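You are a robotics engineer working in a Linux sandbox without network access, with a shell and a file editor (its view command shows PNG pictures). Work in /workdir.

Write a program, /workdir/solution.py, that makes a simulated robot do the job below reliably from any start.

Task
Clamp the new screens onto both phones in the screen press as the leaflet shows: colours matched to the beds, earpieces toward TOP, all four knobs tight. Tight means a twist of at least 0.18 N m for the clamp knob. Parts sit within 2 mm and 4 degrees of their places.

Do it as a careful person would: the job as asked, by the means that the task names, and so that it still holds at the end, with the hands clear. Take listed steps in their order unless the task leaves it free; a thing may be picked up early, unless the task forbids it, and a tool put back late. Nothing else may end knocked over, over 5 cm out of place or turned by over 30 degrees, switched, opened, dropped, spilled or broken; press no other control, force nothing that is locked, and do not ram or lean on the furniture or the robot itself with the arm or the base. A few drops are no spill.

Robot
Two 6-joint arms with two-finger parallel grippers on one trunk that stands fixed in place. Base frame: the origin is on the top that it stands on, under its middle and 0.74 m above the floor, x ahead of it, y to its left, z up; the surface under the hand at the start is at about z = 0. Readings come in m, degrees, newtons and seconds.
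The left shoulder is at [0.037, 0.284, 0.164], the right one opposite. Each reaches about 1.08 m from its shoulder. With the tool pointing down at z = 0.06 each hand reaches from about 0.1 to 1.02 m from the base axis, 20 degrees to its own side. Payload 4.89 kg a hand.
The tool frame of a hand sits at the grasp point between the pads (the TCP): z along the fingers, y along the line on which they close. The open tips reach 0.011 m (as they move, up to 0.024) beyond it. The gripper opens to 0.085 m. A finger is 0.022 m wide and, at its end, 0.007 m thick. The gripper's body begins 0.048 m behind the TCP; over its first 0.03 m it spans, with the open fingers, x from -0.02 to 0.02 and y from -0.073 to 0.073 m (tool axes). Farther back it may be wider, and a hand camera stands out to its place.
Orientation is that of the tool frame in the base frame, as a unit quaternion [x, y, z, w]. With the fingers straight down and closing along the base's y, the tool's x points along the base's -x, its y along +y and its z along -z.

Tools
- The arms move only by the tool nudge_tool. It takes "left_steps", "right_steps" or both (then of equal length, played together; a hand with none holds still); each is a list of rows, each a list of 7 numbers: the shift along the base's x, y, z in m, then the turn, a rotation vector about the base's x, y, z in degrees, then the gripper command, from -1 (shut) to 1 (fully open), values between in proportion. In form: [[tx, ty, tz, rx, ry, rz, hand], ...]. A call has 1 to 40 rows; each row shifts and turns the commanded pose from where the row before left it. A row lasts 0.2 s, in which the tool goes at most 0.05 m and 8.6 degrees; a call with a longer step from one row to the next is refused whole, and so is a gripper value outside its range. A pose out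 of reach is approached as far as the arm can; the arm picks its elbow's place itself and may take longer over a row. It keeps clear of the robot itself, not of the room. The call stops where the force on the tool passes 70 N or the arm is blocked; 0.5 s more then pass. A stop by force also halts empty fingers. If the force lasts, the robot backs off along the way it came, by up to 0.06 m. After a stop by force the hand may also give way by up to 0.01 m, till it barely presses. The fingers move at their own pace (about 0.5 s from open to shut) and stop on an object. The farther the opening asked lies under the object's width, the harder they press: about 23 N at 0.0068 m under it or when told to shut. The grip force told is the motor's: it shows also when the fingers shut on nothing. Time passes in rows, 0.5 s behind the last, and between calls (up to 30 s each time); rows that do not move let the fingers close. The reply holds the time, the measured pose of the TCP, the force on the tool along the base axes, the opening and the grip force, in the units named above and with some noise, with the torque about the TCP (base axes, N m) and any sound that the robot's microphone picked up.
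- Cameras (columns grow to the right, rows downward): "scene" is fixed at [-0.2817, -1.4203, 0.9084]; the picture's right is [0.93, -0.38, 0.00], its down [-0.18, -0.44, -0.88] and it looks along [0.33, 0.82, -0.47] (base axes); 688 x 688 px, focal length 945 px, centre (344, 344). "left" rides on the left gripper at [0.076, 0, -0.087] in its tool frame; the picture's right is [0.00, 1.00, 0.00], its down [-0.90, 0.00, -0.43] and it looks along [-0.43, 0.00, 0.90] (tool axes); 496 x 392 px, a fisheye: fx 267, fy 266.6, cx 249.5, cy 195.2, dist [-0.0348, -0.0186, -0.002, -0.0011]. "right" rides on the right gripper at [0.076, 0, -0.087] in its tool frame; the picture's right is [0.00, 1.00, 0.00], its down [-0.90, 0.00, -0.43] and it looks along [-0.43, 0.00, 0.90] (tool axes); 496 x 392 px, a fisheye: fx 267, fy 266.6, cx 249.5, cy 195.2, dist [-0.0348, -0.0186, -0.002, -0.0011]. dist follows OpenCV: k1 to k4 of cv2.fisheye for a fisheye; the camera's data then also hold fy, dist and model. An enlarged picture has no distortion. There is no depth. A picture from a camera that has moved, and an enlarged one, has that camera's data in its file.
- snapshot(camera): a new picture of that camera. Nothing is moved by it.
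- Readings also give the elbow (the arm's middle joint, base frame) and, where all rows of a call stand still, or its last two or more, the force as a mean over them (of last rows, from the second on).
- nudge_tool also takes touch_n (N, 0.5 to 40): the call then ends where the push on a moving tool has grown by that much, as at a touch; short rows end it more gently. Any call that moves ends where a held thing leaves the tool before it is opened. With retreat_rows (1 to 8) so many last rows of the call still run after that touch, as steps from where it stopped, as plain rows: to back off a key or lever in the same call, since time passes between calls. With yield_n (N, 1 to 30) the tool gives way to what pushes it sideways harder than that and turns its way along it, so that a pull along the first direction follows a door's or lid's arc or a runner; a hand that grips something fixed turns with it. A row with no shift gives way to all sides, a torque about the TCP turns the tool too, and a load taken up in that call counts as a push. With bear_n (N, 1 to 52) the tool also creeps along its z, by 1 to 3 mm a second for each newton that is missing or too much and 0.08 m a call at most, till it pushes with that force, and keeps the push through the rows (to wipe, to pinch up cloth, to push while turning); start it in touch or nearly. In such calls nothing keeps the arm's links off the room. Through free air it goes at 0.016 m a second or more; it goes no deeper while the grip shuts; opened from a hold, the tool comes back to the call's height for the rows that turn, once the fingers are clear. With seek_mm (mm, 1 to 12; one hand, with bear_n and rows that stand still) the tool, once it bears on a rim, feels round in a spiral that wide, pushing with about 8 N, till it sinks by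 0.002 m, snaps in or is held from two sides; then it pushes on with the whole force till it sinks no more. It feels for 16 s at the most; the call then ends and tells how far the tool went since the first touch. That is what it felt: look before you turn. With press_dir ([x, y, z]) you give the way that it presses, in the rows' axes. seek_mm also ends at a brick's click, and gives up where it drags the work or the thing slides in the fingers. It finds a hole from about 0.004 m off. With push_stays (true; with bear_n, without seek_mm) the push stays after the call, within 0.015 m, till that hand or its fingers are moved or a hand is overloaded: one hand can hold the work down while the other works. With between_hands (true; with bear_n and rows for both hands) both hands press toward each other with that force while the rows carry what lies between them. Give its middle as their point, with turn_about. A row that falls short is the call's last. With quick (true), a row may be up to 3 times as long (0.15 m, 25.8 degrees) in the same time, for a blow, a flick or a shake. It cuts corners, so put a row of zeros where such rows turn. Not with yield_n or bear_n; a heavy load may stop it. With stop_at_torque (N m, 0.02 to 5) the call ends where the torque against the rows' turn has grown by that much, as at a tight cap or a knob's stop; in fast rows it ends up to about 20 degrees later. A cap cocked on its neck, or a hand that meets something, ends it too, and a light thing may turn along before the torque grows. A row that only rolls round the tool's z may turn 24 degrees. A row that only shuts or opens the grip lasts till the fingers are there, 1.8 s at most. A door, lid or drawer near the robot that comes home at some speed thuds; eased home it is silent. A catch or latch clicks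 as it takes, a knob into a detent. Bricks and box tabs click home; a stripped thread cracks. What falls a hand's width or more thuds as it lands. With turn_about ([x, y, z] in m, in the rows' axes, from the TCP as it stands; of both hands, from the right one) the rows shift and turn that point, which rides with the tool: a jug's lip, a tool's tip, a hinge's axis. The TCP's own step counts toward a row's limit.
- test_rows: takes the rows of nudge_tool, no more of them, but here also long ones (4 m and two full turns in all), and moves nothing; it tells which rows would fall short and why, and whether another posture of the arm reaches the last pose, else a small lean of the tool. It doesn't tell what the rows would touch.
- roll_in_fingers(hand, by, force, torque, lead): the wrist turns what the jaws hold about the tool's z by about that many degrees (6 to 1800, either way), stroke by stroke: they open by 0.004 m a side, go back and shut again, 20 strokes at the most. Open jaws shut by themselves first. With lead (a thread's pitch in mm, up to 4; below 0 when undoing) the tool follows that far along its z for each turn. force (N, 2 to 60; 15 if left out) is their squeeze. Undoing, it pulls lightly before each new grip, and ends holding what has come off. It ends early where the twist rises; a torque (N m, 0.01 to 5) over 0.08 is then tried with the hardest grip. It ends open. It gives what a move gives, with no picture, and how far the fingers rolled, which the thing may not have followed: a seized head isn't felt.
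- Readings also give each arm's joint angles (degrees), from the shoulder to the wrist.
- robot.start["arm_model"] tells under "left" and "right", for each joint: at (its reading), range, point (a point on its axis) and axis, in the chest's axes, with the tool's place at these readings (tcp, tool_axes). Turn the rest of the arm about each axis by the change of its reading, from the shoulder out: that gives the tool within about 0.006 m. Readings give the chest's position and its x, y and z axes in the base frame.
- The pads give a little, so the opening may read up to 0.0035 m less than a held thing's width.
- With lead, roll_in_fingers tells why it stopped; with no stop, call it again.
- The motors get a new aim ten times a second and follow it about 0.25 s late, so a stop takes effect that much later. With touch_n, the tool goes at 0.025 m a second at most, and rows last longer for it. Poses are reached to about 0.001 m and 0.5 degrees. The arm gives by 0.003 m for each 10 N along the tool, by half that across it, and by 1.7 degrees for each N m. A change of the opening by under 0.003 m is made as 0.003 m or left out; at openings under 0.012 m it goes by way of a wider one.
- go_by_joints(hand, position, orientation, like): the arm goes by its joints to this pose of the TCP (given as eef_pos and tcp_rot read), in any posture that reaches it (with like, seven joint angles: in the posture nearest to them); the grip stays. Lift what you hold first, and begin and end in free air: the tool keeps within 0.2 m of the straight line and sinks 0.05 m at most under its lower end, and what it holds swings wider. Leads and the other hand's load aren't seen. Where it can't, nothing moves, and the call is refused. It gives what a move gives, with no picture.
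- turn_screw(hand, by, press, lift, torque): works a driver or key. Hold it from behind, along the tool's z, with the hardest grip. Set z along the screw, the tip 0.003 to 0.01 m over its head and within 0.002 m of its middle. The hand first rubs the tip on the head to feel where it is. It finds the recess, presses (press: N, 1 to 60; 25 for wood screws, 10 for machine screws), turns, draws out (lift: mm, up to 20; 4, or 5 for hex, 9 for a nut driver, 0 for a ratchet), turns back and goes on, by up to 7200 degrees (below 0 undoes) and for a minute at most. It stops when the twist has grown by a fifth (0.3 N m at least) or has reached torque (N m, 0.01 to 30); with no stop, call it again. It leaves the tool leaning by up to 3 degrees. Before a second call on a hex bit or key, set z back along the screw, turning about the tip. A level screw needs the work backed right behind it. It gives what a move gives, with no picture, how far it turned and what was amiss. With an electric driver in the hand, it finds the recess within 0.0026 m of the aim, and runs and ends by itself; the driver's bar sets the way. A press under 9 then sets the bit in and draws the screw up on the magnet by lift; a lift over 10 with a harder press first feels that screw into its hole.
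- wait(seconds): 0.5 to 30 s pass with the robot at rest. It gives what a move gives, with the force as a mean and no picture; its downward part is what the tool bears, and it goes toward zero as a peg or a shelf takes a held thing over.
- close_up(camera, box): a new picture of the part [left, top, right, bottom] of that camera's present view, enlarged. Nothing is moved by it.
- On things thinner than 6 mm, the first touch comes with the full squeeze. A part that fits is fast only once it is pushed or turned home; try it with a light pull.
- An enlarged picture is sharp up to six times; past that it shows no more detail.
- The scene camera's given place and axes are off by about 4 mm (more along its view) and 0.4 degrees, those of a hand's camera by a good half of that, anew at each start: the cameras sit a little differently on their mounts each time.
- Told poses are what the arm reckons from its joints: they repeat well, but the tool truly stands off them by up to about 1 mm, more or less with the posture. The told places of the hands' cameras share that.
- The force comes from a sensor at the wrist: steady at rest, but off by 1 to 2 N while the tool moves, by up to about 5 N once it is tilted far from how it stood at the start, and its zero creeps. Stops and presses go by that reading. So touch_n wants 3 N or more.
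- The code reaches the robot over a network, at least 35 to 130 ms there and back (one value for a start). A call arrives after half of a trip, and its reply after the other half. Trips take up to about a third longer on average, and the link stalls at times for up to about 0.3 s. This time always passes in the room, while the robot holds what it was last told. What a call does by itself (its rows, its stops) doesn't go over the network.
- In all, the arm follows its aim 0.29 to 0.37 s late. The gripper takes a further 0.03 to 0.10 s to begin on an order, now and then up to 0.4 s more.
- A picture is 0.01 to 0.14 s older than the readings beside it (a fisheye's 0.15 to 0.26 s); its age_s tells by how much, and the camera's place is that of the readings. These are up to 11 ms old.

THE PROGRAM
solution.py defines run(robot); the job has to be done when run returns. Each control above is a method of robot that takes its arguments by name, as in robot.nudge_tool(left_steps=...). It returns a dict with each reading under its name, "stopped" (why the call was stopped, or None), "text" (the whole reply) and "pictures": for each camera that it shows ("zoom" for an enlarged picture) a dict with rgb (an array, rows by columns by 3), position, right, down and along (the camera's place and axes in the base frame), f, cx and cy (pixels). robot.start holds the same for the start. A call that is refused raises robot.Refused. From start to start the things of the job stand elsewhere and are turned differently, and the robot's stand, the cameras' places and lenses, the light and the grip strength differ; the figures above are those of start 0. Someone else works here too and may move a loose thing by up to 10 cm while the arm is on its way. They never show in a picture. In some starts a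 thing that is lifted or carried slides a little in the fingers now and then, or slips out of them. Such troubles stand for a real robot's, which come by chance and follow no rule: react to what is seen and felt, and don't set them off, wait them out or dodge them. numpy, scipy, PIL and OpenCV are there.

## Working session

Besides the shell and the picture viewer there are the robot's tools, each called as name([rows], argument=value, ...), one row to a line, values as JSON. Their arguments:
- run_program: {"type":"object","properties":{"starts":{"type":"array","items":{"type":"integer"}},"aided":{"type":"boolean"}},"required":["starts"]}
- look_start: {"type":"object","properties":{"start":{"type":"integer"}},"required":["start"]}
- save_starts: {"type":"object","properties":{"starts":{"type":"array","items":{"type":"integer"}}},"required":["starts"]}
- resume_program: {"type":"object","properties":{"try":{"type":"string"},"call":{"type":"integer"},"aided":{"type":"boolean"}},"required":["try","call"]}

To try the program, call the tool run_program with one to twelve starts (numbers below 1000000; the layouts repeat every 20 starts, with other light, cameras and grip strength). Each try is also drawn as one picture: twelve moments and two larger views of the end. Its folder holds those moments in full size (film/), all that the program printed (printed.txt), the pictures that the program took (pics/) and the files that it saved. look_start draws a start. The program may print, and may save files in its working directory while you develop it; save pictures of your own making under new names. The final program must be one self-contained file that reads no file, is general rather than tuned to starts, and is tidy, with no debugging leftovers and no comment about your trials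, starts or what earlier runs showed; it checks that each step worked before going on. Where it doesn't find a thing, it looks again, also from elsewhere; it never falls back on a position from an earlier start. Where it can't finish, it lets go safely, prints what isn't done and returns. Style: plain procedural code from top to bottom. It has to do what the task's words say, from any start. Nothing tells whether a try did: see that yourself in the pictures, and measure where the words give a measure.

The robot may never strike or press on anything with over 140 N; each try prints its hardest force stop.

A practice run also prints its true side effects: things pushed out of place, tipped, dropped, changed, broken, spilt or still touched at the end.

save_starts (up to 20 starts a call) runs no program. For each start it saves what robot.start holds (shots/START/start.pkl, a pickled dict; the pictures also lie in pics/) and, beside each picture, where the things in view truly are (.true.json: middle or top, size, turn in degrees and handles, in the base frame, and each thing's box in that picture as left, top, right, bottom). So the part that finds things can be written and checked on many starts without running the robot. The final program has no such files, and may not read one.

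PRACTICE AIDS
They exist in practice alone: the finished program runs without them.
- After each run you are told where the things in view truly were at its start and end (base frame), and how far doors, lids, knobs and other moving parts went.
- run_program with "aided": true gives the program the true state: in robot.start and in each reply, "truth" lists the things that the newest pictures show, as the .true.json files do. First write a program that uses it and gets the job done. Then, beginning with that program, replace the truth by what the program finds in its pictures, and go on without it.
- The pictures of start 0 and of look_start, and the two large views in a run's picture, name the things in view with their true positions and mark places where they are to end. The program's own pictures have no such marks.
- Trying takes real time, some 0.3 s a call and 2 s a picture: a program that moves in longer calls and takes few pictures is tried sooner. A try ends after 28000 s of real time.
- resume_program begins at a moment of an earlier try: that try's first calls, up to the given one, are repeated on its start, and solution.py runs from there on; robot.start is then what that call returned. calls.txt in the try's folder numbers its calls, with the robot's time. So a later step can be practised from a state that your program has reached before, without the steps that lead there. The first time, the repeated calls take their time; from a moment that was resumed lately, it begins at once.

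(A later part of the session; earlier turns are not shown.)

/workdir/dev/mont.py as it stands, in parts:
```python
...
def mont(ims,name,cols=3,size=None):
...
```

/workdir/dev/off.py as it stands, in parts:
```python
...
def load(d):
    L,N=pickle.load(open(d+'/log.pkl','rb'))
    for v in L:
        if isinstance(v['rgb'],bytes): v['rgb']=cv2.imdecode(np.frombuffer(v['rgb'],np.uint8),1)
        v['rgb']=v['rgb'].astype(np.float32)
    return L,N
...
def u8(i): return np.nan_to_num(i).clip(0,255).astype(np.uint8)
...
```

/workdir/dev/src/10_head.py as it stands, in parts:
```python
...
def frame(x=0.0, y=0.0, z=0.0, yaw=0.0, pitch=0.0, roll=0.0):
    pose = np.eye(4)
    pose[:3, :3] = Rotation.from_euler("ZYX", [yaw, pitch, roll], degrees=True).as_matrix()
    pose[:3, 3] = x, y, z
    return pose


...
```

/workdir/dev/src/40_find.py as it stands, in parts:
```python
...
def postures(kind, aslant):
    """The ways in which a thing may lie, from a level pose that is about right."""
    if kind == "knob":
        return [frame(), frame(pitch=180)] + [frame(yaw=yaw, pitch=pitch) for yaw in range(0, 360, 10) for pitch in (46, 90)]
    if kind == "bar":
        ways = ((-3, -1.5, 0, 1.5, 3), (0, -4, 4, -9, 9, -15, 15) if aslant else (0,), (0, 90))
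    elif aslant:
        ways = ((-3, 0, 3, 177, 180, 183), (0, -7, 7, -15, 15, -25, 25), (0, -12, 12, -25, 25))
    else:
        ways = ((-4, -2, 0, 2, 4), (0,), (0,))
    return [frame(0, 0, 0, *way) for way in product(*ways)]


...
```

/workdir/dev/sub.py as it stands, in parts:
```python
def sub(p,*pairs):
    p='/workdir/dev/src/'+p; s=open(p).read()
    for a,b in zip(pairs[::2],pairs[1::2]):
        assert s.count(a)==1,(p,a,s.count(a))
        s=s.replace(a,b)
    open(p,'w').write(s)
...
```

View /workdir/pics/m.png

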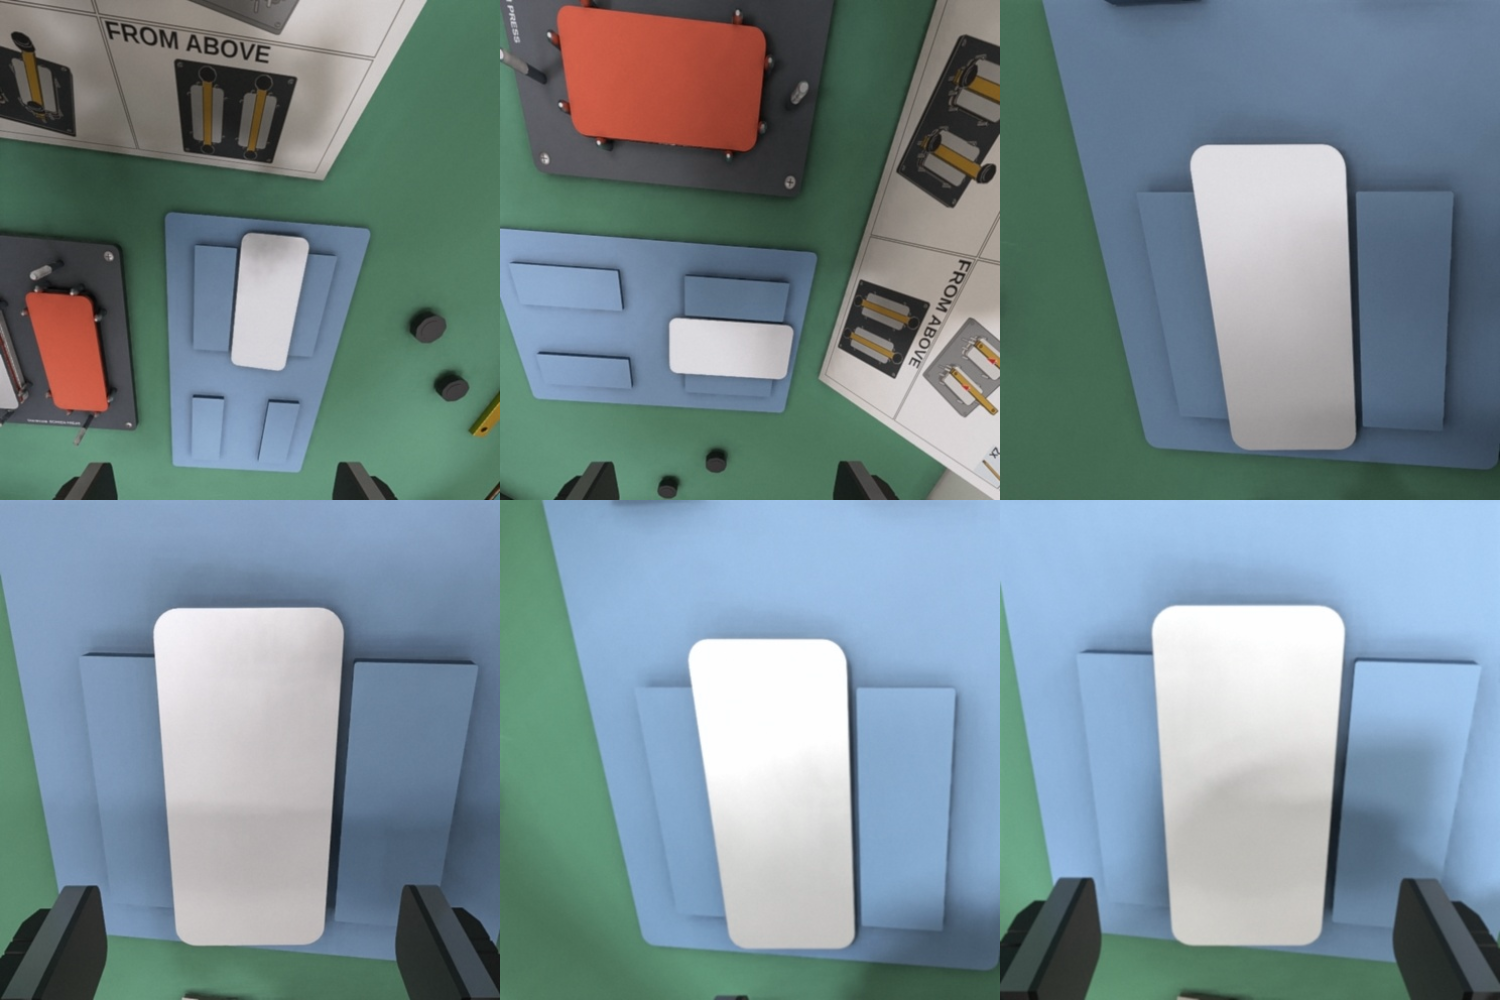

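```bash
cd /workdir; for d in runs/*; do [ -f $d/dbg.txt ] || continue; if grep -q "_DROP" $d/solution.py; then continue; fi; n=$(grep -c "left the tool\|PUT FAILED" $d/dbg.txt); [ $n -gt 0 ] && { echo "== $d"; grep -A3 "PUT FAILED" $d/dbg.txt | grep "PUT FAILED\|NEAR" | cut -c1-170 | head -8; }; done 2>/dev/null | tail -70; ls runs | wc -l
```

```text
== runs/015_start102
== runs/019_start103
== runs/019_start106
== runs/021_start106
== runs/022_start123
== runs/022_start132
1113.7 #753  PUT FAILED False [217.3 -10.7 87.0 0.0 -0.0 -0.0]
1133.4 #766 NEAR v118 4 bar [217.3 -10.7 87.0 0.0 -0.0 -0.0] -> [219.6 -12.2 45.4 14.4 -0.2 -0.1] 7 ((379, 0.73), (385, 0.74))
1351.9 #926  PUT FAILED False [217.0 -12.0 79.2 0.2 2.6 -2.9]
1371.3 #939 NEAR v146 4 bar [217.0 -12.0 79.2 0.2 2.6 -2.9] -> [218.6 -10.4 45.3 -0.2 0.0 0.1] 7 ((394, 0.74), (416, 0.75))
== runs/025_start159
 292.6 #173  PUT FAILED False [291.1 -219.0 64.6 8.2 -0.1 -0.6]
 315.4 #186 NEAR v44 4 body [291.1 -219.0 64.6 8.2 -0.1 -0.6] -> None 98 ((-296, 0.39), (280, 0.6))
67
```

```bash
cd /workdir; for d in runs/015_start102 runs/019_start103 runs/019_start106 runs/021_start106 runs/022_start123 runs/022_start132 runs/025_start159; do echo "== $d"; grep -B3 -A4 "left the tool" $d/dbg.txt | cut -c1-190 | head -24; done; for d in runs/0[01]*; do [ -f $d/printed.txt ] && grep -l -i "left the tool\|slip\|lost" $d/printed.txt; done
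```

```text
== runs/015_start102
 391.8 #220 CHOOSE body black [245.4 -121.3 16.0 0.0 0.0 0.0] ('right', '[0.0 0.0 10.0 0.0 0.0 0.0]', '[368.2 -10.9 24.0 -0.1 0.0 0.0]') cpu 25
 398.2 #224  sight v62 body [240.5 -116.9 19.1 -0.9 0.3 -0.1] rel [-4.9 4.4 3.1 -0.9 0.3 -0.1] [1.0, 0.97, 0.58, 0.59]
 408.4 #230     nudge_tool {'touch_n': 5} [0.2413, -0.1163, 0.0291] 0.0693 [-0.4, -0.5, 0.2] 
 411.9 #232     nudge_tool {} [0.241, -0.1165, 0.0634] 0.0093 [-0.5, 0.3, 0.4] stopped in row 7 (right hand): the held thing left the tool; the commanded pose is now the measured one
 411.9 #232  pick False 0.0093
 411.9 #232 FAILED
 502.0 #284 LOOSE v78 pad(0.396,-0.118,v9.0) pad(0.367,0.185,v8.5) plate(0.396,-0.208,v7.6) body(0.240,-0.120,v7.1) plate(0.375,0.271,v5.8) screen(0.243,-0.202,v4.5) screen(0.222,0.284,v3.7)
 502.0 #285 CHOOSE body black [239.6 -119.9 16.0 0.0 0.0 0.0] ('left', '[0.0 0.0 10.0 0.0 0.0 0.0]', '[368.4 -11.1 24.1 -0.0 0.0 0.0]') cpu 31
== runs/019_start103
 394.2 #305     nudge_tool {} [0.1234, -0.2662, 0.0317] 0.0568 [0.4, 1.2, 0.6] head pan, tilt: [-1.6, 67.0]
 396.3 #306     nudge_tool {} [0.1414, -0.2682, 0.0611] 0.0568 [0.4, 0.7, -0.4] head pan, tilt: [-1.6, 67.0]
 396.3 #306  pick True 0.0568
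 398.9 #308     nudge_tool {} [0.2468, -0.3467, 0.0607] 0.0 [0.4, 0.4, 0.7] head pan, tilt: [-1.6, 67.0] | stopped in row 9 (left hand): the held thing left the tool; the commanded pose is n
 398.9 #308  travel failed left [335.0 -423.8 55.8 36.9 29.9 -0.0] at [246.8 -346.7 60.7 23.1 29.8 -0.0]
 398.9 #308  put failed
 398.9 #308 FAILED
 400.3 #309     nudge_tool {} [0.2466, -0.3466, 0.0607] 0.0 [0.3, 0.2, 0.4] head pan, tilt: [-1.6, 67.0]
== runs/019_start106
 910.0 #590 CHOOSE bar None [150.0 175.0 10.0 -0.1 0.0 0.0] ('left', '[0.0 0.0 16.1 0.0 0.0 0.0]', '[367.7 180.8 47.3 -0.0 0.0 0.0]') cpu 41
 913.7 #594  sight v86 ('[150.1 174.3 11.0 -0.1 0.8 0.2]', 'rel', '[0.1 -0.7 1.0 0.0 0.8 0.2]') [0.95, 0.95, 0.7, 0.51]
 923.6 #600     nudge_tool {'touch_n': 5} [0.1501, 0.1746, 0.0271] 0.0281 [0.6, -0.8, 1.2] 
 926.8 #602     nudge_tool {} [0.151, 0.1746, 0.0616] 0.0 [0.7, -0.8, 0.0] stopped in row 7 (left hand): the held thing left the tool; the commanded pose is now the measured one
 926.8 #602  pick False 0.0
 926.8 #602 FAILED
1017.1 #656 LOOSE v102 bar(0.367,0.197,v3.2) bar(0.157,0.194,v2.4) knob(0.463,0.511,v1.6) knob(0.338,-0.358,v1.5) knob(0.173,-0.261,v1.5) knob(0.351,0.609,v0.6)
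1017.1 #656 CHOOSE bar None [366.6 197.0 10.0 0.0 0.0 0.0] None cpu 48
== runs/021_start106
 726.5 #344  grip v21 True [-2.7 0.3 -0.8 0.0 -0.0 0.0] [1.0]
 730.3 #346     nudge_tool {'touch_n': 4} [0.3368, -0.3568, 0.0282] 0.0273 [0.2, 0.5, 1.3] stopped in row 8 (right hand): touch | 
 739.2 #352     nudge_tool {'touch_n': 5} [0.3368, -0.3569, 0.0286] 0.04 [0.3, 0.1, 0.1] 
 742.3 #354     nudge_tool {} [0.337, -0.3566, 0.0638] 0.0 [0.3, 0.4, -0.7] stopped in row 7 (right hand): the held thing left the tool; the commanded pose is now the measured one | 
 742.3 #354  pick False 0.0
 754.5 #365  travel failed right [174.0 -259.0 68.6 0.0 0.0 0.0] at [354.9 -355.2 99.4 119.9 -0.2 -0.0]
 759.0 #366  settle failed [-49.3 -26.2 -12.9 -32.8 0.0 0.0]
 761.3 #368  pick False 0.04
== runs/022_start123
 675.3 #434 CHOOSE bar None [481.2 368.1 10.0 72.0 0.0 0.0] ('left', '[0.0 0.0 16.1 -0.0 0.0 0.0]', '[268.2 31.3 46.6 0.0 0.0 0.0]') cpu 28
 686.1 #440  sight v77 ('[483.1 367.9 13.9 71.9 -1.8 -4.9]', 'rel', '[0.4 -1.9 3.9 -0.1 -1.8 -4.9]') ((178, 0.72), (216, 0.76))
 699.1 #449     nudge_tool {'touch_n': 5} [0.4816, 0.3674, 0.0303] 0.028 [-0.3, -1.0, 0.6] 
 700.9 #450     nudge_tool {} [0.4812, 0.3674, 0.0336] 0.0 [-0.5, -0.7, 1.7] stopped in row 3 (left hand): the held thing left the tool; the commanded pose is now the measured one | 
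 704.2 #452  pick False 0.028
 704.2 #454 CHOOSE bar None [483.1 367.9 13.9 71.9 -1.8 -4.9] ('left', '[0.0 -0.0 16.1 180.0 0.0 0.0]', '[268.2 31.3 46.6 0.0 0.0 0.0]') cpu 29
 713.8 #460  sight v79 ('[491.0 364.9 10.9 73.3 -1.0 -1.7]', 'rel', '[-0.5 -8.1 -3.8 1.5 0.7 3.3]') ((264, 0.82), (268, 0.83))
 722.0 #465     nudge_tool {'touch_n': 5} [0.4899, 0.3647, 0.0263] 0.028 [-0.3, -0.7, 0.6] 
== runs/022_start132
1101.6 #745     nudge_tool {'touch_n': 4} [0.2186, -0.0121, 0.0889] 0.0175 [0.1, -6.9, -2.0] stopped in row 4 (left hand): touch | 
1101.6 #745  lower False [ 0.1 -1.5 25.1] 0.78
1105.3 #749  grip v114 True UNSEEN ((-82, 0.3), (-32, 0.38))
1111.5 #752     nudge_tool {'touch_n': 4} [0.2183, -0.0084, 0.0704] 0.0 [-0.2, -0.2, 0.0] stopped in row 11 (left hand): the held thing left the tool; the commanded pose is now the measured 
1111.5 #752  lower False [-0.2  2.6  6.6] 1.38
1113.7 #753  PUT FAILED False [217.3 -10.7 87.0 0.0 -0.0 -0.0]
1133.4 #766 NEAR v118 4 bar [217.3 -10.7 87.0 0.0 -0.0 -0.0] -> [219.6 -12.2 45.4 14.4 -0.2 -0.1] 7 ((379, 0.73), (385, 0.74))
1142.3 #769 CHOOSE bar None [219.6 -12.2 45.4 14.4 -0.2 -0.1] ('left', '[-0.0 0.0 16.1 -0.0 0.0 -0.0]', '[218.2 -10.9 46.9 -0.1 0.0 0.0]') cpu 61
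--
1324.0 #909 CHOOSE bar None [217.6 -11.4 45.9 0.1 -0.6 -5.5] ('left', '[0.0 -0.0 16.1 180.0 0.0 0.0]', '[218.2 -10.9 46.9 -0.1 0.0 0.0]') cpu 73
1334.9 #915  sight v142 ('[217.8 -11.5 51.7 0.0 2.6 -2.9]', 'rel', '[0.3 -0.6 5.8 0.2 3.2 2.7]') ((140, 0.67), (194, 0.74))
1349.0 #924     nudge_tool {'touch_n': 5} [0.2184, -0.0109, 0.0675] 0.0284 [0.1, -0.4, 0.5] 
1351.9 #926     nudge_tool {} [0.2176, -0.0112, 0.0952] 0.0 [0.2, -0.1, -0.4] stopped in row 5 (left hand): the held thing left the tool; the commanded pose is now the measured one | 
1351.9 #926  pick True 0.0
1351.9 #926  PUT FAILED False [217.0 -12.0 79.2 0.2 2.6 -2.9]
1371.3 #939 NEAR v146 4 bar [217.0 -12.0 79.2 0.2 2.6 -2.9] -> [218.6 -10.4 45.3 -0.2 0.0 0.1] 7 ((394, 0.74), (416, 0.75))
1371.3 #939 DONE
== runs/025_start159
 273.5 #160  sight v40 ('[226.9 -282.6 18.4 13.1 -0.0 -0.1]', 'rel', '[-2.8 -0.5 2.4 1.1 -0.0 -0.1]') ((688, 0.99), (690, 0.99))
 286.4 #169     nudge_tool {'touch_n': 5} [0.2269, -0.2826, 0.0291] 0.0692 [-0.2, 0.8, 0.3] 
 290.6 #171  pick True 0.0572
 292.6 #173     nudge_tool {} [0.2911, -0.2189, 0.0757] 0.0 [0.0, -0.2, 0.0] stopped in row 7 (left hand): the held thing left the tool; the commanded pose is now the measured one | 
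 292.6 #173  travel failed left [368.1 -110.1 96.1 -0.1 0.1 0.4] at [291.1 -218.9 75.7 8.0 0.0 -0.1]
 292.6 #173  PUT FAILED False [291.1 -219.0 64.6 8.2 -0.1 -0.6]
 315.4 #186 NEAR v44 4 body [291.1 -219.0 64.6 8.2 -0.1 -0.6] -> None 98 ((-296, 0.39), (280, 0.6))
 442.7 #242 LOOSE v60 pad(0.435,0.105,v9.3) plate(0.444,0.197,v7.8) knob(0.138,0.313,v7.0) pad(0.376,-0.242,v6.1) screen(0.288,0.208,v5.3) knob(0.345,0.449,v5.0) plate(0.400,-0.333,v4.3) bar
runs/007_start1/printed.txt
```

```bash
cd /workdir; for k in 162 164; do d=runs/026_start$k; echo == $k; awk '/CHOOSE knob/{f=1} f' $d/dbg.txt | grep -v "nudge_tool\|test:" | cut -c1-170 | head -48; done
```

```text
== 162
1243.2 #757 CHOOSE knob None [239.8 378.9 14.0 0.0 0.0 0.0] ('right', '[0.0 0.0 8.6 60.0 0.0 0.0]', '[283.9 81.3 72.9 -0.1 0.0 0.0]') cpu 93
1253.4 #763  sight v151 ('[245.9 380.5 20.2 0.0 0.0 0.0]', 'rel', '[6.1 1.6 6.2 0.0 0.0 0.0]') ((122, 0.96), (122, 0.96))
1270.1 #772  pick True 0.0274
1276.4 #775  DROPPED 16 [285.5 97.5 95.5 -0.1 -0.0 -0.3]
1276.4 #775  travel failed right [284.1 82.0 105.8 59.9 0.0 0.0] at [285.7 98.2 104.3 59.9 0.2 -0.1]
1276.4 #775  PUT FAILED False [285.5 97.5 95.5 -0.1 -0.0 -0.3]
1297.8 #788 NEAR v155 4 knob [285.5 97.5 95.5 -0.1 -0.0 -0.3] -> [311.7 171.6 19.6 -70.8 46.3 0.8] 25 ((-88, 0.35), (74, 0.62))
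1307.2 #791 CHOOSE knob None [311.7 171.6 19.6 -70.8 46.3 0.8] ('right', '[-7.2 0.1 11.2 -0.7 -16.3 -0.0]', '[283.9 81.3 72.9 -60.1 0.0 0.0]') cpu 105
1319.7 #798  sight v157 ('[314.5 174.8 19.9 -12.7 44.1 1.7]', 'rel', '[-1.6 3.7 -1.4 38.4 12.4 -37.8]') ((4, 0.51), (43, 0.63))
1319.7 #800 CHOOSE knob None [314.5 174.8 19.9 -12.7 44.1 1.7] ('right', '[-10.4 0.3 7.3 -1.8 -29.2 -0.0]', '[283.9 81.3 72.9 -0.1 0.0 0.0]') cpu 108
1330.2 #806  sight v159 ('[306.0 175.3 22.2 -159.7 45.0 1.5]', 'rel', '[-7.7 -1.4 -4.2 -80.7 65.3 76.9]') ((20, 0.56), (40, 0.62))
1330.2 #808 CHOOSE knob None [306.0 175.3 22.2 -159.7 45.0 1.5] ('right', '[-6.8 0.2 11.3 -1.5 -15.1 0.0]', '[283.9 81.3 72.9 -150.1 0.0 0.0]') cpu 113
1345.0 #814  sight v161 ('[305.2 177.2 19.3 169.7 44.4 -0.3]', 'rel', '[2.1 -2.1 -2.0 -21.5 2.8 19.5]') ((14, 0.54), (48, 0.65))
1345.0 #816 CHOOSE knob None [305.2 177.2 19.3 169.7 44.4 -0.3] ('right', '[-10.5 -0.0 7.2 0.3 -29.4 -0.0]', '[283.9 81.3 72.9 179.9 0.0 0.0]') cpu 117
1354.9 #822  sight v163 ('[305.4 176.8 21.9 170.4 44.3 -0.5]', 'rel', '[-2.1 0.3 1.7 0.6 -0.1 -0.8]') ((39, 0.62), (49, 0.64))
1374.4 #833  pick True 0.0281
1378.1 #836  DROPPED 3 [296.8 169.3 81.7 172.2 36.7 -0.8]
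1378.1 #836  travel failed right [294.3 81.8 104.2 -179.8 -29.5 0.2] at [300.8 169.2 93.7 172.9 7.2 -0.3]
1378.1 #836  PUT FAILED False [296.8 169.3 81.7 172.2 36.7 -0.8]
1403.3 #850 NEAR v167 4 knob [296.8 169.3 81.7 172.2 36.7 -0.8] -> [303.2 156.5 17.9 107.2 87.9 -2.3] 50 ((-106, 0.31), (139, 0.71))
1419.0 #853 CHOOSE knob None [303.2 156.5 17.9 107.2 87.9 -2.3] ('right', '[-15.5 -0.0 6.8 0.1 -42.9 -0.0]', '[283.9 81.3 72.9 119.9 0.0 0.0]') cpu 135
1429.7 #859  sight v169 ('[302.6 157.3 19.2 102.1 87.4 -7.5]', 'rel', '[-1.3 0.3 1.0 -0.3 -0.5 -0.1]') ((149, 0.92), (153, 0.93))
1449.2 #870  pick True 0.0266
1458.8 #873  DROPPED 32 [348.2 123.0 139.7 115.5 32.6 -0.2]
1458.8 #873  travel failed right [291.8 68.0 103.8 119.9 -42.8 0.4] at [352.4 114.6 153.8 115.6 -10.2 0.2]
1458.8 #873  PUT FAILED False [348.2 123.0 139.7 115.5 32.6 -0.2]
1481.8 #886 NEAR v173 4 knob [348.2 123.0 139.7 115.5 32.6 -0.2] -> [381.3 222.5 4.0 180.0 0.0 180.0] 25 ((-88, 0.35), (358, 0.9))
1481.8 #886 CHOOSE knob None [381.3 222.5 4.0 180.0 0.0 180.0] None cpu 154
1519.8 #899 NEAR v177 4 knob [381.3 222.5 4.0 180.0 0.0 180.0] -> [380.9 222.4 4.5 180.0 0.0 180.0] 25 ((157, 0.8), (244, 0.8))
1519.8 #899 CHOOSE knob None [380.9 222.4 4.5 180.0 0.0 180.0] None cpu 168
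1557.3 #912 NEAR v181 4 knob [380.9 222.4 4.5 180.0 0.0 180.0] -> [380.8 222.4 4.7 180.0 0.0 180.0] 25 ((167, 0.82), (246, 0.8))
1557.3 #912 CHOOSE knob None [380.8 222.4 4.7 180.0 0.0 180.0] None cpu 180
1593.9 #925 NEAR v185 4 knob [380.8 222.4 4.7 180.0 0.0 180.0] -> [380.9 222.5 4.8 180.0 0.0 180.0] 25 ((159, 0.8), (238, 0.79))
1593.9 #925 CHOOSE knob None [380.9 222.5 4.8 180.0 0.0 180.0] None cpu 195
1632.1 #938 NEAR v189 4 knob [380.9 222.5 4.8 180.0 0.0 180.0] -> [380.9 222.4 4.5 180.0 0.0 180.0] 25 ((167, 0.82), (244, 0.8))
1632.1 #938 CHOOSE knob None [380.9 222.4 4.5 180.0 0.0 180.0] None cpu 209
1669.6 #951 NEAR v193 4 knob [380.9 222.4 4.5 180.0 0.0 180.0] -> [380.8 222.4 4.4 180.0 0.0 180.0] 25 ((170, 0.82), (242, 0.8))
1669.6 #951 CHOOSE knob None [380.8 222.4 4.4 180.0 0.0 180.0] None cpu 225
1709.8 #964 NEAR v197 4 knob [380.8 222.4 4.4 180.0 0.0 180.0] -> [380.8 222.4 4.4 180.0 0.0 180.0] 25 ((170, 0.82), (254, 0.81))
1709.8 #964 CHOOSE knob None [380.8 222.4 4.4 180.0 0.0 180.0] None cpu 239
1747.9 #977 NEAR v201 4 knob [380.8 222.4 4.4 180.0 0.0 180.0] -> [380.8 222.3 4.2 180.0 0.0 180.0] 25 ((156, 0.79), (239, 0.8))
1747.9 #977 CHOOSE knob None [380.8 222.3 4.2 180.0 0.0 180.0] None cpu 253
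1785.2 #990 NEAR v205 4 knob [380.8 222.3 4.2 180.0 0.0 180.0] -> [381.0 222.4 4.4 180.0 0.0 180.0] 25 ((-8, 0.48), (254, 0.81))
1785.2 #990 CHOOSE knob None [381.0 222.4 4.4 180.0 0.0 180.0] None cpu 267
1822.4 #1003 NEAR v209 4 knob [381.0 222.4 4.4 180.0 0.0 180.0] -> [380.9 222.3 4.7 180.0 0.0 180.0] 25 ((162, 0.8), (242, 0.8))
1822.4 #1003 CHOOSE knob None [380.9 222.3 4.7 180.0 0.0 180.0] None cpu 281
1860.6 #1016 NEAR v213 4 knob [380.9 222.3 4.7 180.0 0.0 180.0] -> [380.8 222.3 4.5 180.0 0.0 180.0] 25 ((168, 0.82), (244, 0.8))
1874.4 #1018 END tests 301 cpu 289
== 164
 978.7 #636 CHOOSE knob None [230.9 443.2 14.0 0.0 0.0 0.0] ('right', '[0.0 0.0 8.6 60.0 0.0 0.0]', '[233.9 131.5 73.4 -0.0 0.0 0.0]') cpu 67
 978.7 #636  travel failed right [206.9 491.6 132.6 60.0 0.0 0.0] at [385.7 -27.8 346.9 35.2 -0.0 -0.3]
 989.7 #642  sight v111 ('[232.0 440.0 20.4 0.0 0.0 0.0]', 'rel', '[1.1 -3.1 6.4 0.0 0.0 0.0]') ((122, 0.97), (122, 0.97))
1008.4 #653  pick True 0.0271
1014.8 #656  DROPPED 17 [233.3 132.0 96.5 -0.1 0.0 0.3]
1014.8 #656  travel failed right [234.0 131.3 105.4 59.9 0.1 -0.4] at [233.4 131.7 104.9 59.8 -0.1 -0.2]
1014.8 #656  PUT FAILED False [233.3 132.0 96.5 -0.1 0.0 0.3]
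1035.8 #669 NEAR v115 4 knob [233.3 132.0 96.5 -0.1 0.0 0.3] -> [205.7 192.5 5.1 -179.8 -1.5 167.5] 25 ((2, 0.5), (265, 0.83))
1035.8 #669 CHOOSE knob None [205.7 192.5 5.1 -179.8 -1.5 167.5] None cpu 80
1068.0 #682 NEAR v119 4 knob [205.7 192.5 5.1 -179.8 -1.5 167.5] -> [205.5 192.8 4.8 179.2 -2.1 166.7] 25 ((-32, 0.44), (296, 0.85))
1068.0 #682 CHOOSE knob None [205.5 192.8 4.8 179.2 -2.1 166.7] None cpu 89
1100.8 #695 NEAR v123 4 knob [205.5 192.8 4.8 179.2 -2.1 166.7] -> [205.6 192.7 4.8 179.8 -1.8 167.0] 25 ((19, 0.54), (295, 0.85))
1100.8 #695 CHOOSE knob None [205.6 192.7 4.8 179.8 -1.8 167.0] None cpu 98
1133.2 #708 NEAR v127 4 knob [205.6 192.7 4.8 179.8 -1.8 167.0] -> [205.4 192.6 4.6 178.8 -2.2 167.2] 25 ((10, 0.52), (316, 0.87))
1133.2 #708 CHOOSE knob None [205.4 192.6 4.6 178.8 -2.2 167.2] None cpu 108
1166.7 #721 NEAR v131 4 knob [205.4 192.6 4.6 178.8 -2.2 167.2] -> [205.7 192.8 4.5 -180.0 -1.5 166.9] 25 ((21, 0.54), (294, 0.85))
1166.7 #721 CHOOSE knob None [205.7 192.8 4.5 -180.0 -1.5 166.9] None cpu 119
1200.4 #734 NEAR v135 4 knob [205.7 192.8 4.5 -180.0 -1.5 166.9] -> [205.6 192.7 4.9 -179.9 -1.6 166.8] 25 ((23, 0.54), (295, 0.85))
1200.4 #734 CHOOSE knob None [205.6 192.7 4.9 -179.9 -1.6 166.8] None cpu 129
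1234.3 #747 NEAR v139 4 knob [205.6 192.7 4.9 -179.9 -1.6 166.8] -> [205.7 192.6 5.0 179.2 -1.9 167.1] 25 ((15, 0.53), (319, 0.88))
1234.3 #747 CHOOSE knob None [205.7 192.6 5.0 179.2 -1.9 167.1] None cpu 140
1268.2 #760 NEAR v143 4 knob [205.7 192.6 5.0 179.2 -1.9 167.1] -> [205.5 192.7 5.0 179.5 -1.8 166.9] 25 ((-24, 0.45), (289, 0.84))
1268.2 #760 CHOOSE knob None [205.5 192.7 5.0 179.5 -1.8 166.9] None cpu 150
1302.0 #773 NEAR v147 4 knob [205.5 192.7 5.0 179.5 -1.8 166.9] -> [205.7 192.7 4.9 179.1 -2.0 166.9] 25 ((18, 0.53), (313, 0.87))
1302.0 #773 CHOOSE knob None [205.7 192.7 4.9 179.1 -2.0 166.9] None cpu 160
1335.3 #786 NEAR v151 4 knob [205.7 192.7 4.9 179.1 -2.0 166.9] -> [205.6 192.7 5.0 179.7 -1.8 166.7] 25 ((15, 0.53), (302, 0.86))
1335.3 #786 CHOOSE knob None [205.6 192.7 5.0 179.7 -1.8 166.7] None cpu 170
1369.6 #799 NEAR v155 4 knob [205.6 192.7 5.0 179.7 -1.8 166.7] -> [205.6 192.8 4.9 178.9 -2.1 167.0] 25 ((8, 0.52), (300, 0.86))
1369.6 #799 CHOOSE knob None [205.6 192.8 4.9 178.9 -2.1 167.0] None cpu 181
1403.5 #812 NEAR v159 4 knob [205.6 192.8 4.9 178.9 -2.1 167.0] -> [205.5 192.6 5.0 179.6 -1.9 166.8] 25 ((18, 0.53), (314, 0.87))
1403.5 #812 CHOOSE knob None [205.5 192.6 5.0 179.6 -1.9 166.8] None cpu 191
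1436.7 #825 NEAR v163 4 knob [205.5 192.6 5.0 179.6 -1.9 166.8] -> [205.5 192.7 5.3 179.7 -2.0 166.9] 25 ((46, 0.59), (301, 0.86))
1436.7 #825 CHOOSE knob None [205.5 192.7 5.3 179.7 -2.0 166.9] None cpu 201
1470.8 #838 NEAR v167 4 knob [205.5 192.7 5.3 179.7 -2.0 166.9] -> [205.6 192.7 4.5 179.3 -1.8 167.3] 25 ((14, 0.53), (291, 0.84))
1470.8 #838 CHOOSE knob None [205.6 192.7 4.5 179.3 -1.8 167.3] None cpu 211
1504.3 #851 NEAR v171 4 knob [205.6 192.7 4.5 179.3 -1.8 167.3] -> [205.6 192.8 4.8 178.9 -2.0 166.9] 25 ((-3, 0.49), (306, 0.86))
1504.3 #851 CHOOSE knob None [205.6 192.8 4.8 178.9 -2.0 166.9] None cpu 222
1538.3 #864 NEAR v175 4 knob [205.6 192.8 4.8 178.9 -2.0 166.9] -> [205.6 192.8 4.6 179.6 -1.8 166.7] 25 ((18, 0.53), (292, 0.85))
1552.6 #866 END tests 250 cpu 230
```

```bash
cd /workdir; cat > dev/t20.py <<'E'
from off import *
L,N=load('runs/026_start162')
ims=[u8(L[i]['rgb']) for i in (156,157,162,163,168,169,170,172)]
L,N=load('runs/026_start164')
ims+=[u8(L[i]['rgb']) for i in (112,113,114,115)]
mont(ims,'m',4,400)
E
python3 dev/t20.py
```

```text
(no output)
```

View /workdir/pics/m.png

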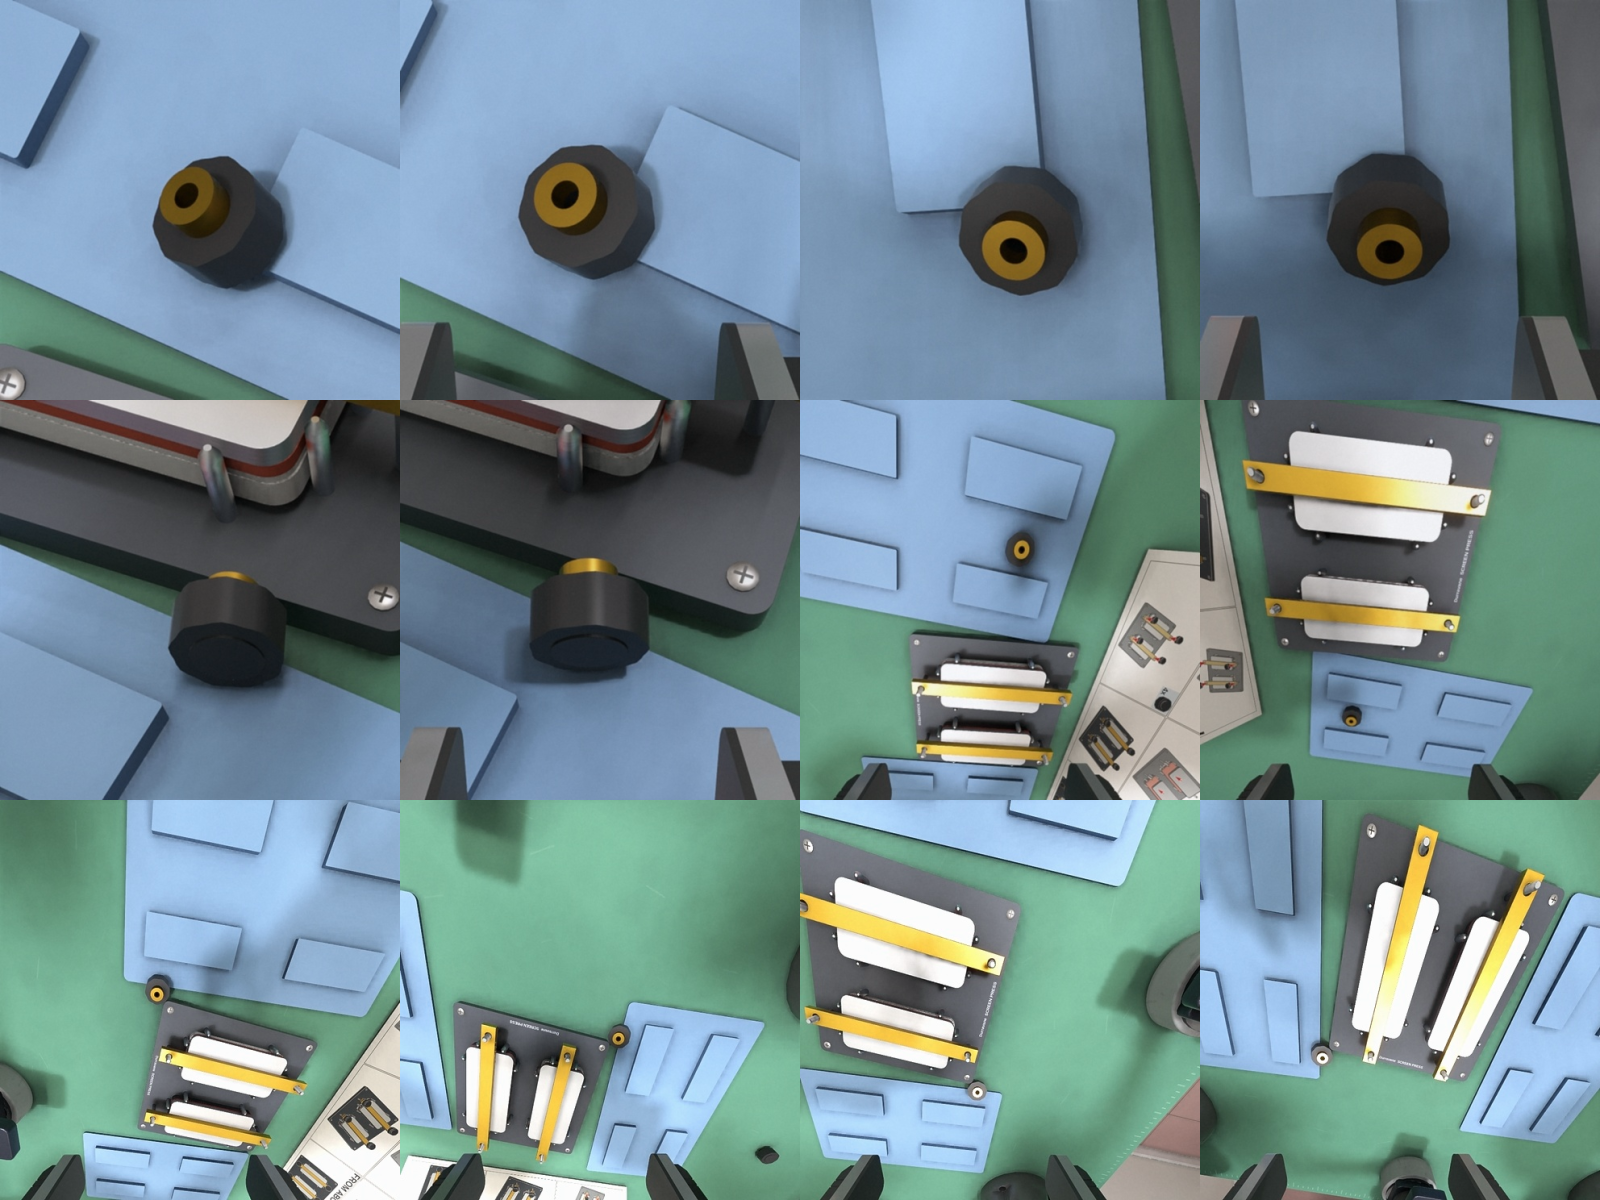

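```bash
cd /workdir; cat dev/sub.py; cat dev/exp4.py; cat > /tmp/e.py <<'E'
import sys; sys.path.insert(0,'dev')
from sub import *
sub('40_find.py','''        return [frame(), frame(pitch=180)] + [frame(yaw=yaw, pitch=pitch) for yaw in range(0, 360, 10) for pitch in (46, 90)]
''','''        ways = ((0, 360), (46, 10), (90, 10), (158, 30), (180, 360))
        return [frame(yaw=yaw, pitch=pitch) for pitch, step in ways for yaw in range(0, 360, step)]
''')
E
grep -n "def postures" dev/src/*
```

```text
def sub(p,*pairs):
    p='/workdir/dev/src/'+p; s=open(p).read()
    for a,b in zip(pairs[::2],pairs[1::2]):
        assert s.count(a)==1,(p,a,s.count(a))
        s=s.replace(a,b)
    open(p,'w').write(s)
def part(p,a,b):
    s=open('/workdir/dev/src/'+p).read(); i=s.index(a); return s[i:s.index(b,i)]

def _run(robot):
    N = _pickle.load(open('/workdir/runs/022_start123/log.pkl', 'rb'))[1]
    NOW.update({k: v for k, v in N.items() if not k.startswith('_')})
    note(robot.start)
    NOW.update(aim={h: tool(h) for h in HANDS}, working='left', opening=dict(left=NOW['left_grip_width'], right=NOW['right_grip_width']))
    let_go(robot, 'left')
    knobs = list_parts()[-4:]
    for knob in knobs:
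        hand = grip_knob(robot, knob['goal'])
        print(hand, NOW[hand + '_grip_force'], NOW[hand + '_grip_width'], NOW[hand + '_ft_torque'])
        out = []
        for i in range(10):
            move(robot, hand, [NOW['aim'][hand] @ frame(yaw=2 if i < 4 else 8)])
            out.append(NOW[hand + '_ft_torque'][2])
        print(out)
        let_go(robot, hand)
    for knob in knobs[:2]:
        for force in (15, 30, 60):
            hand = grip_knob(robot, knob['goal'])
            r = note(robot.roll_in_fingers(hand=hand, by=90, force=force, torque=0.27, lead=PITCH))
            print(force, r['text'].split('fingers rolled')[-1].replace('\n', ' | '))
            NOW["aim"][hand], NOW["opening"][hand] = tool(hand), NOW[hand + "_grip_width"]
            let_go(robot, hand)
dev/src/40_find.py:120:def postures(kind, aslant):
```

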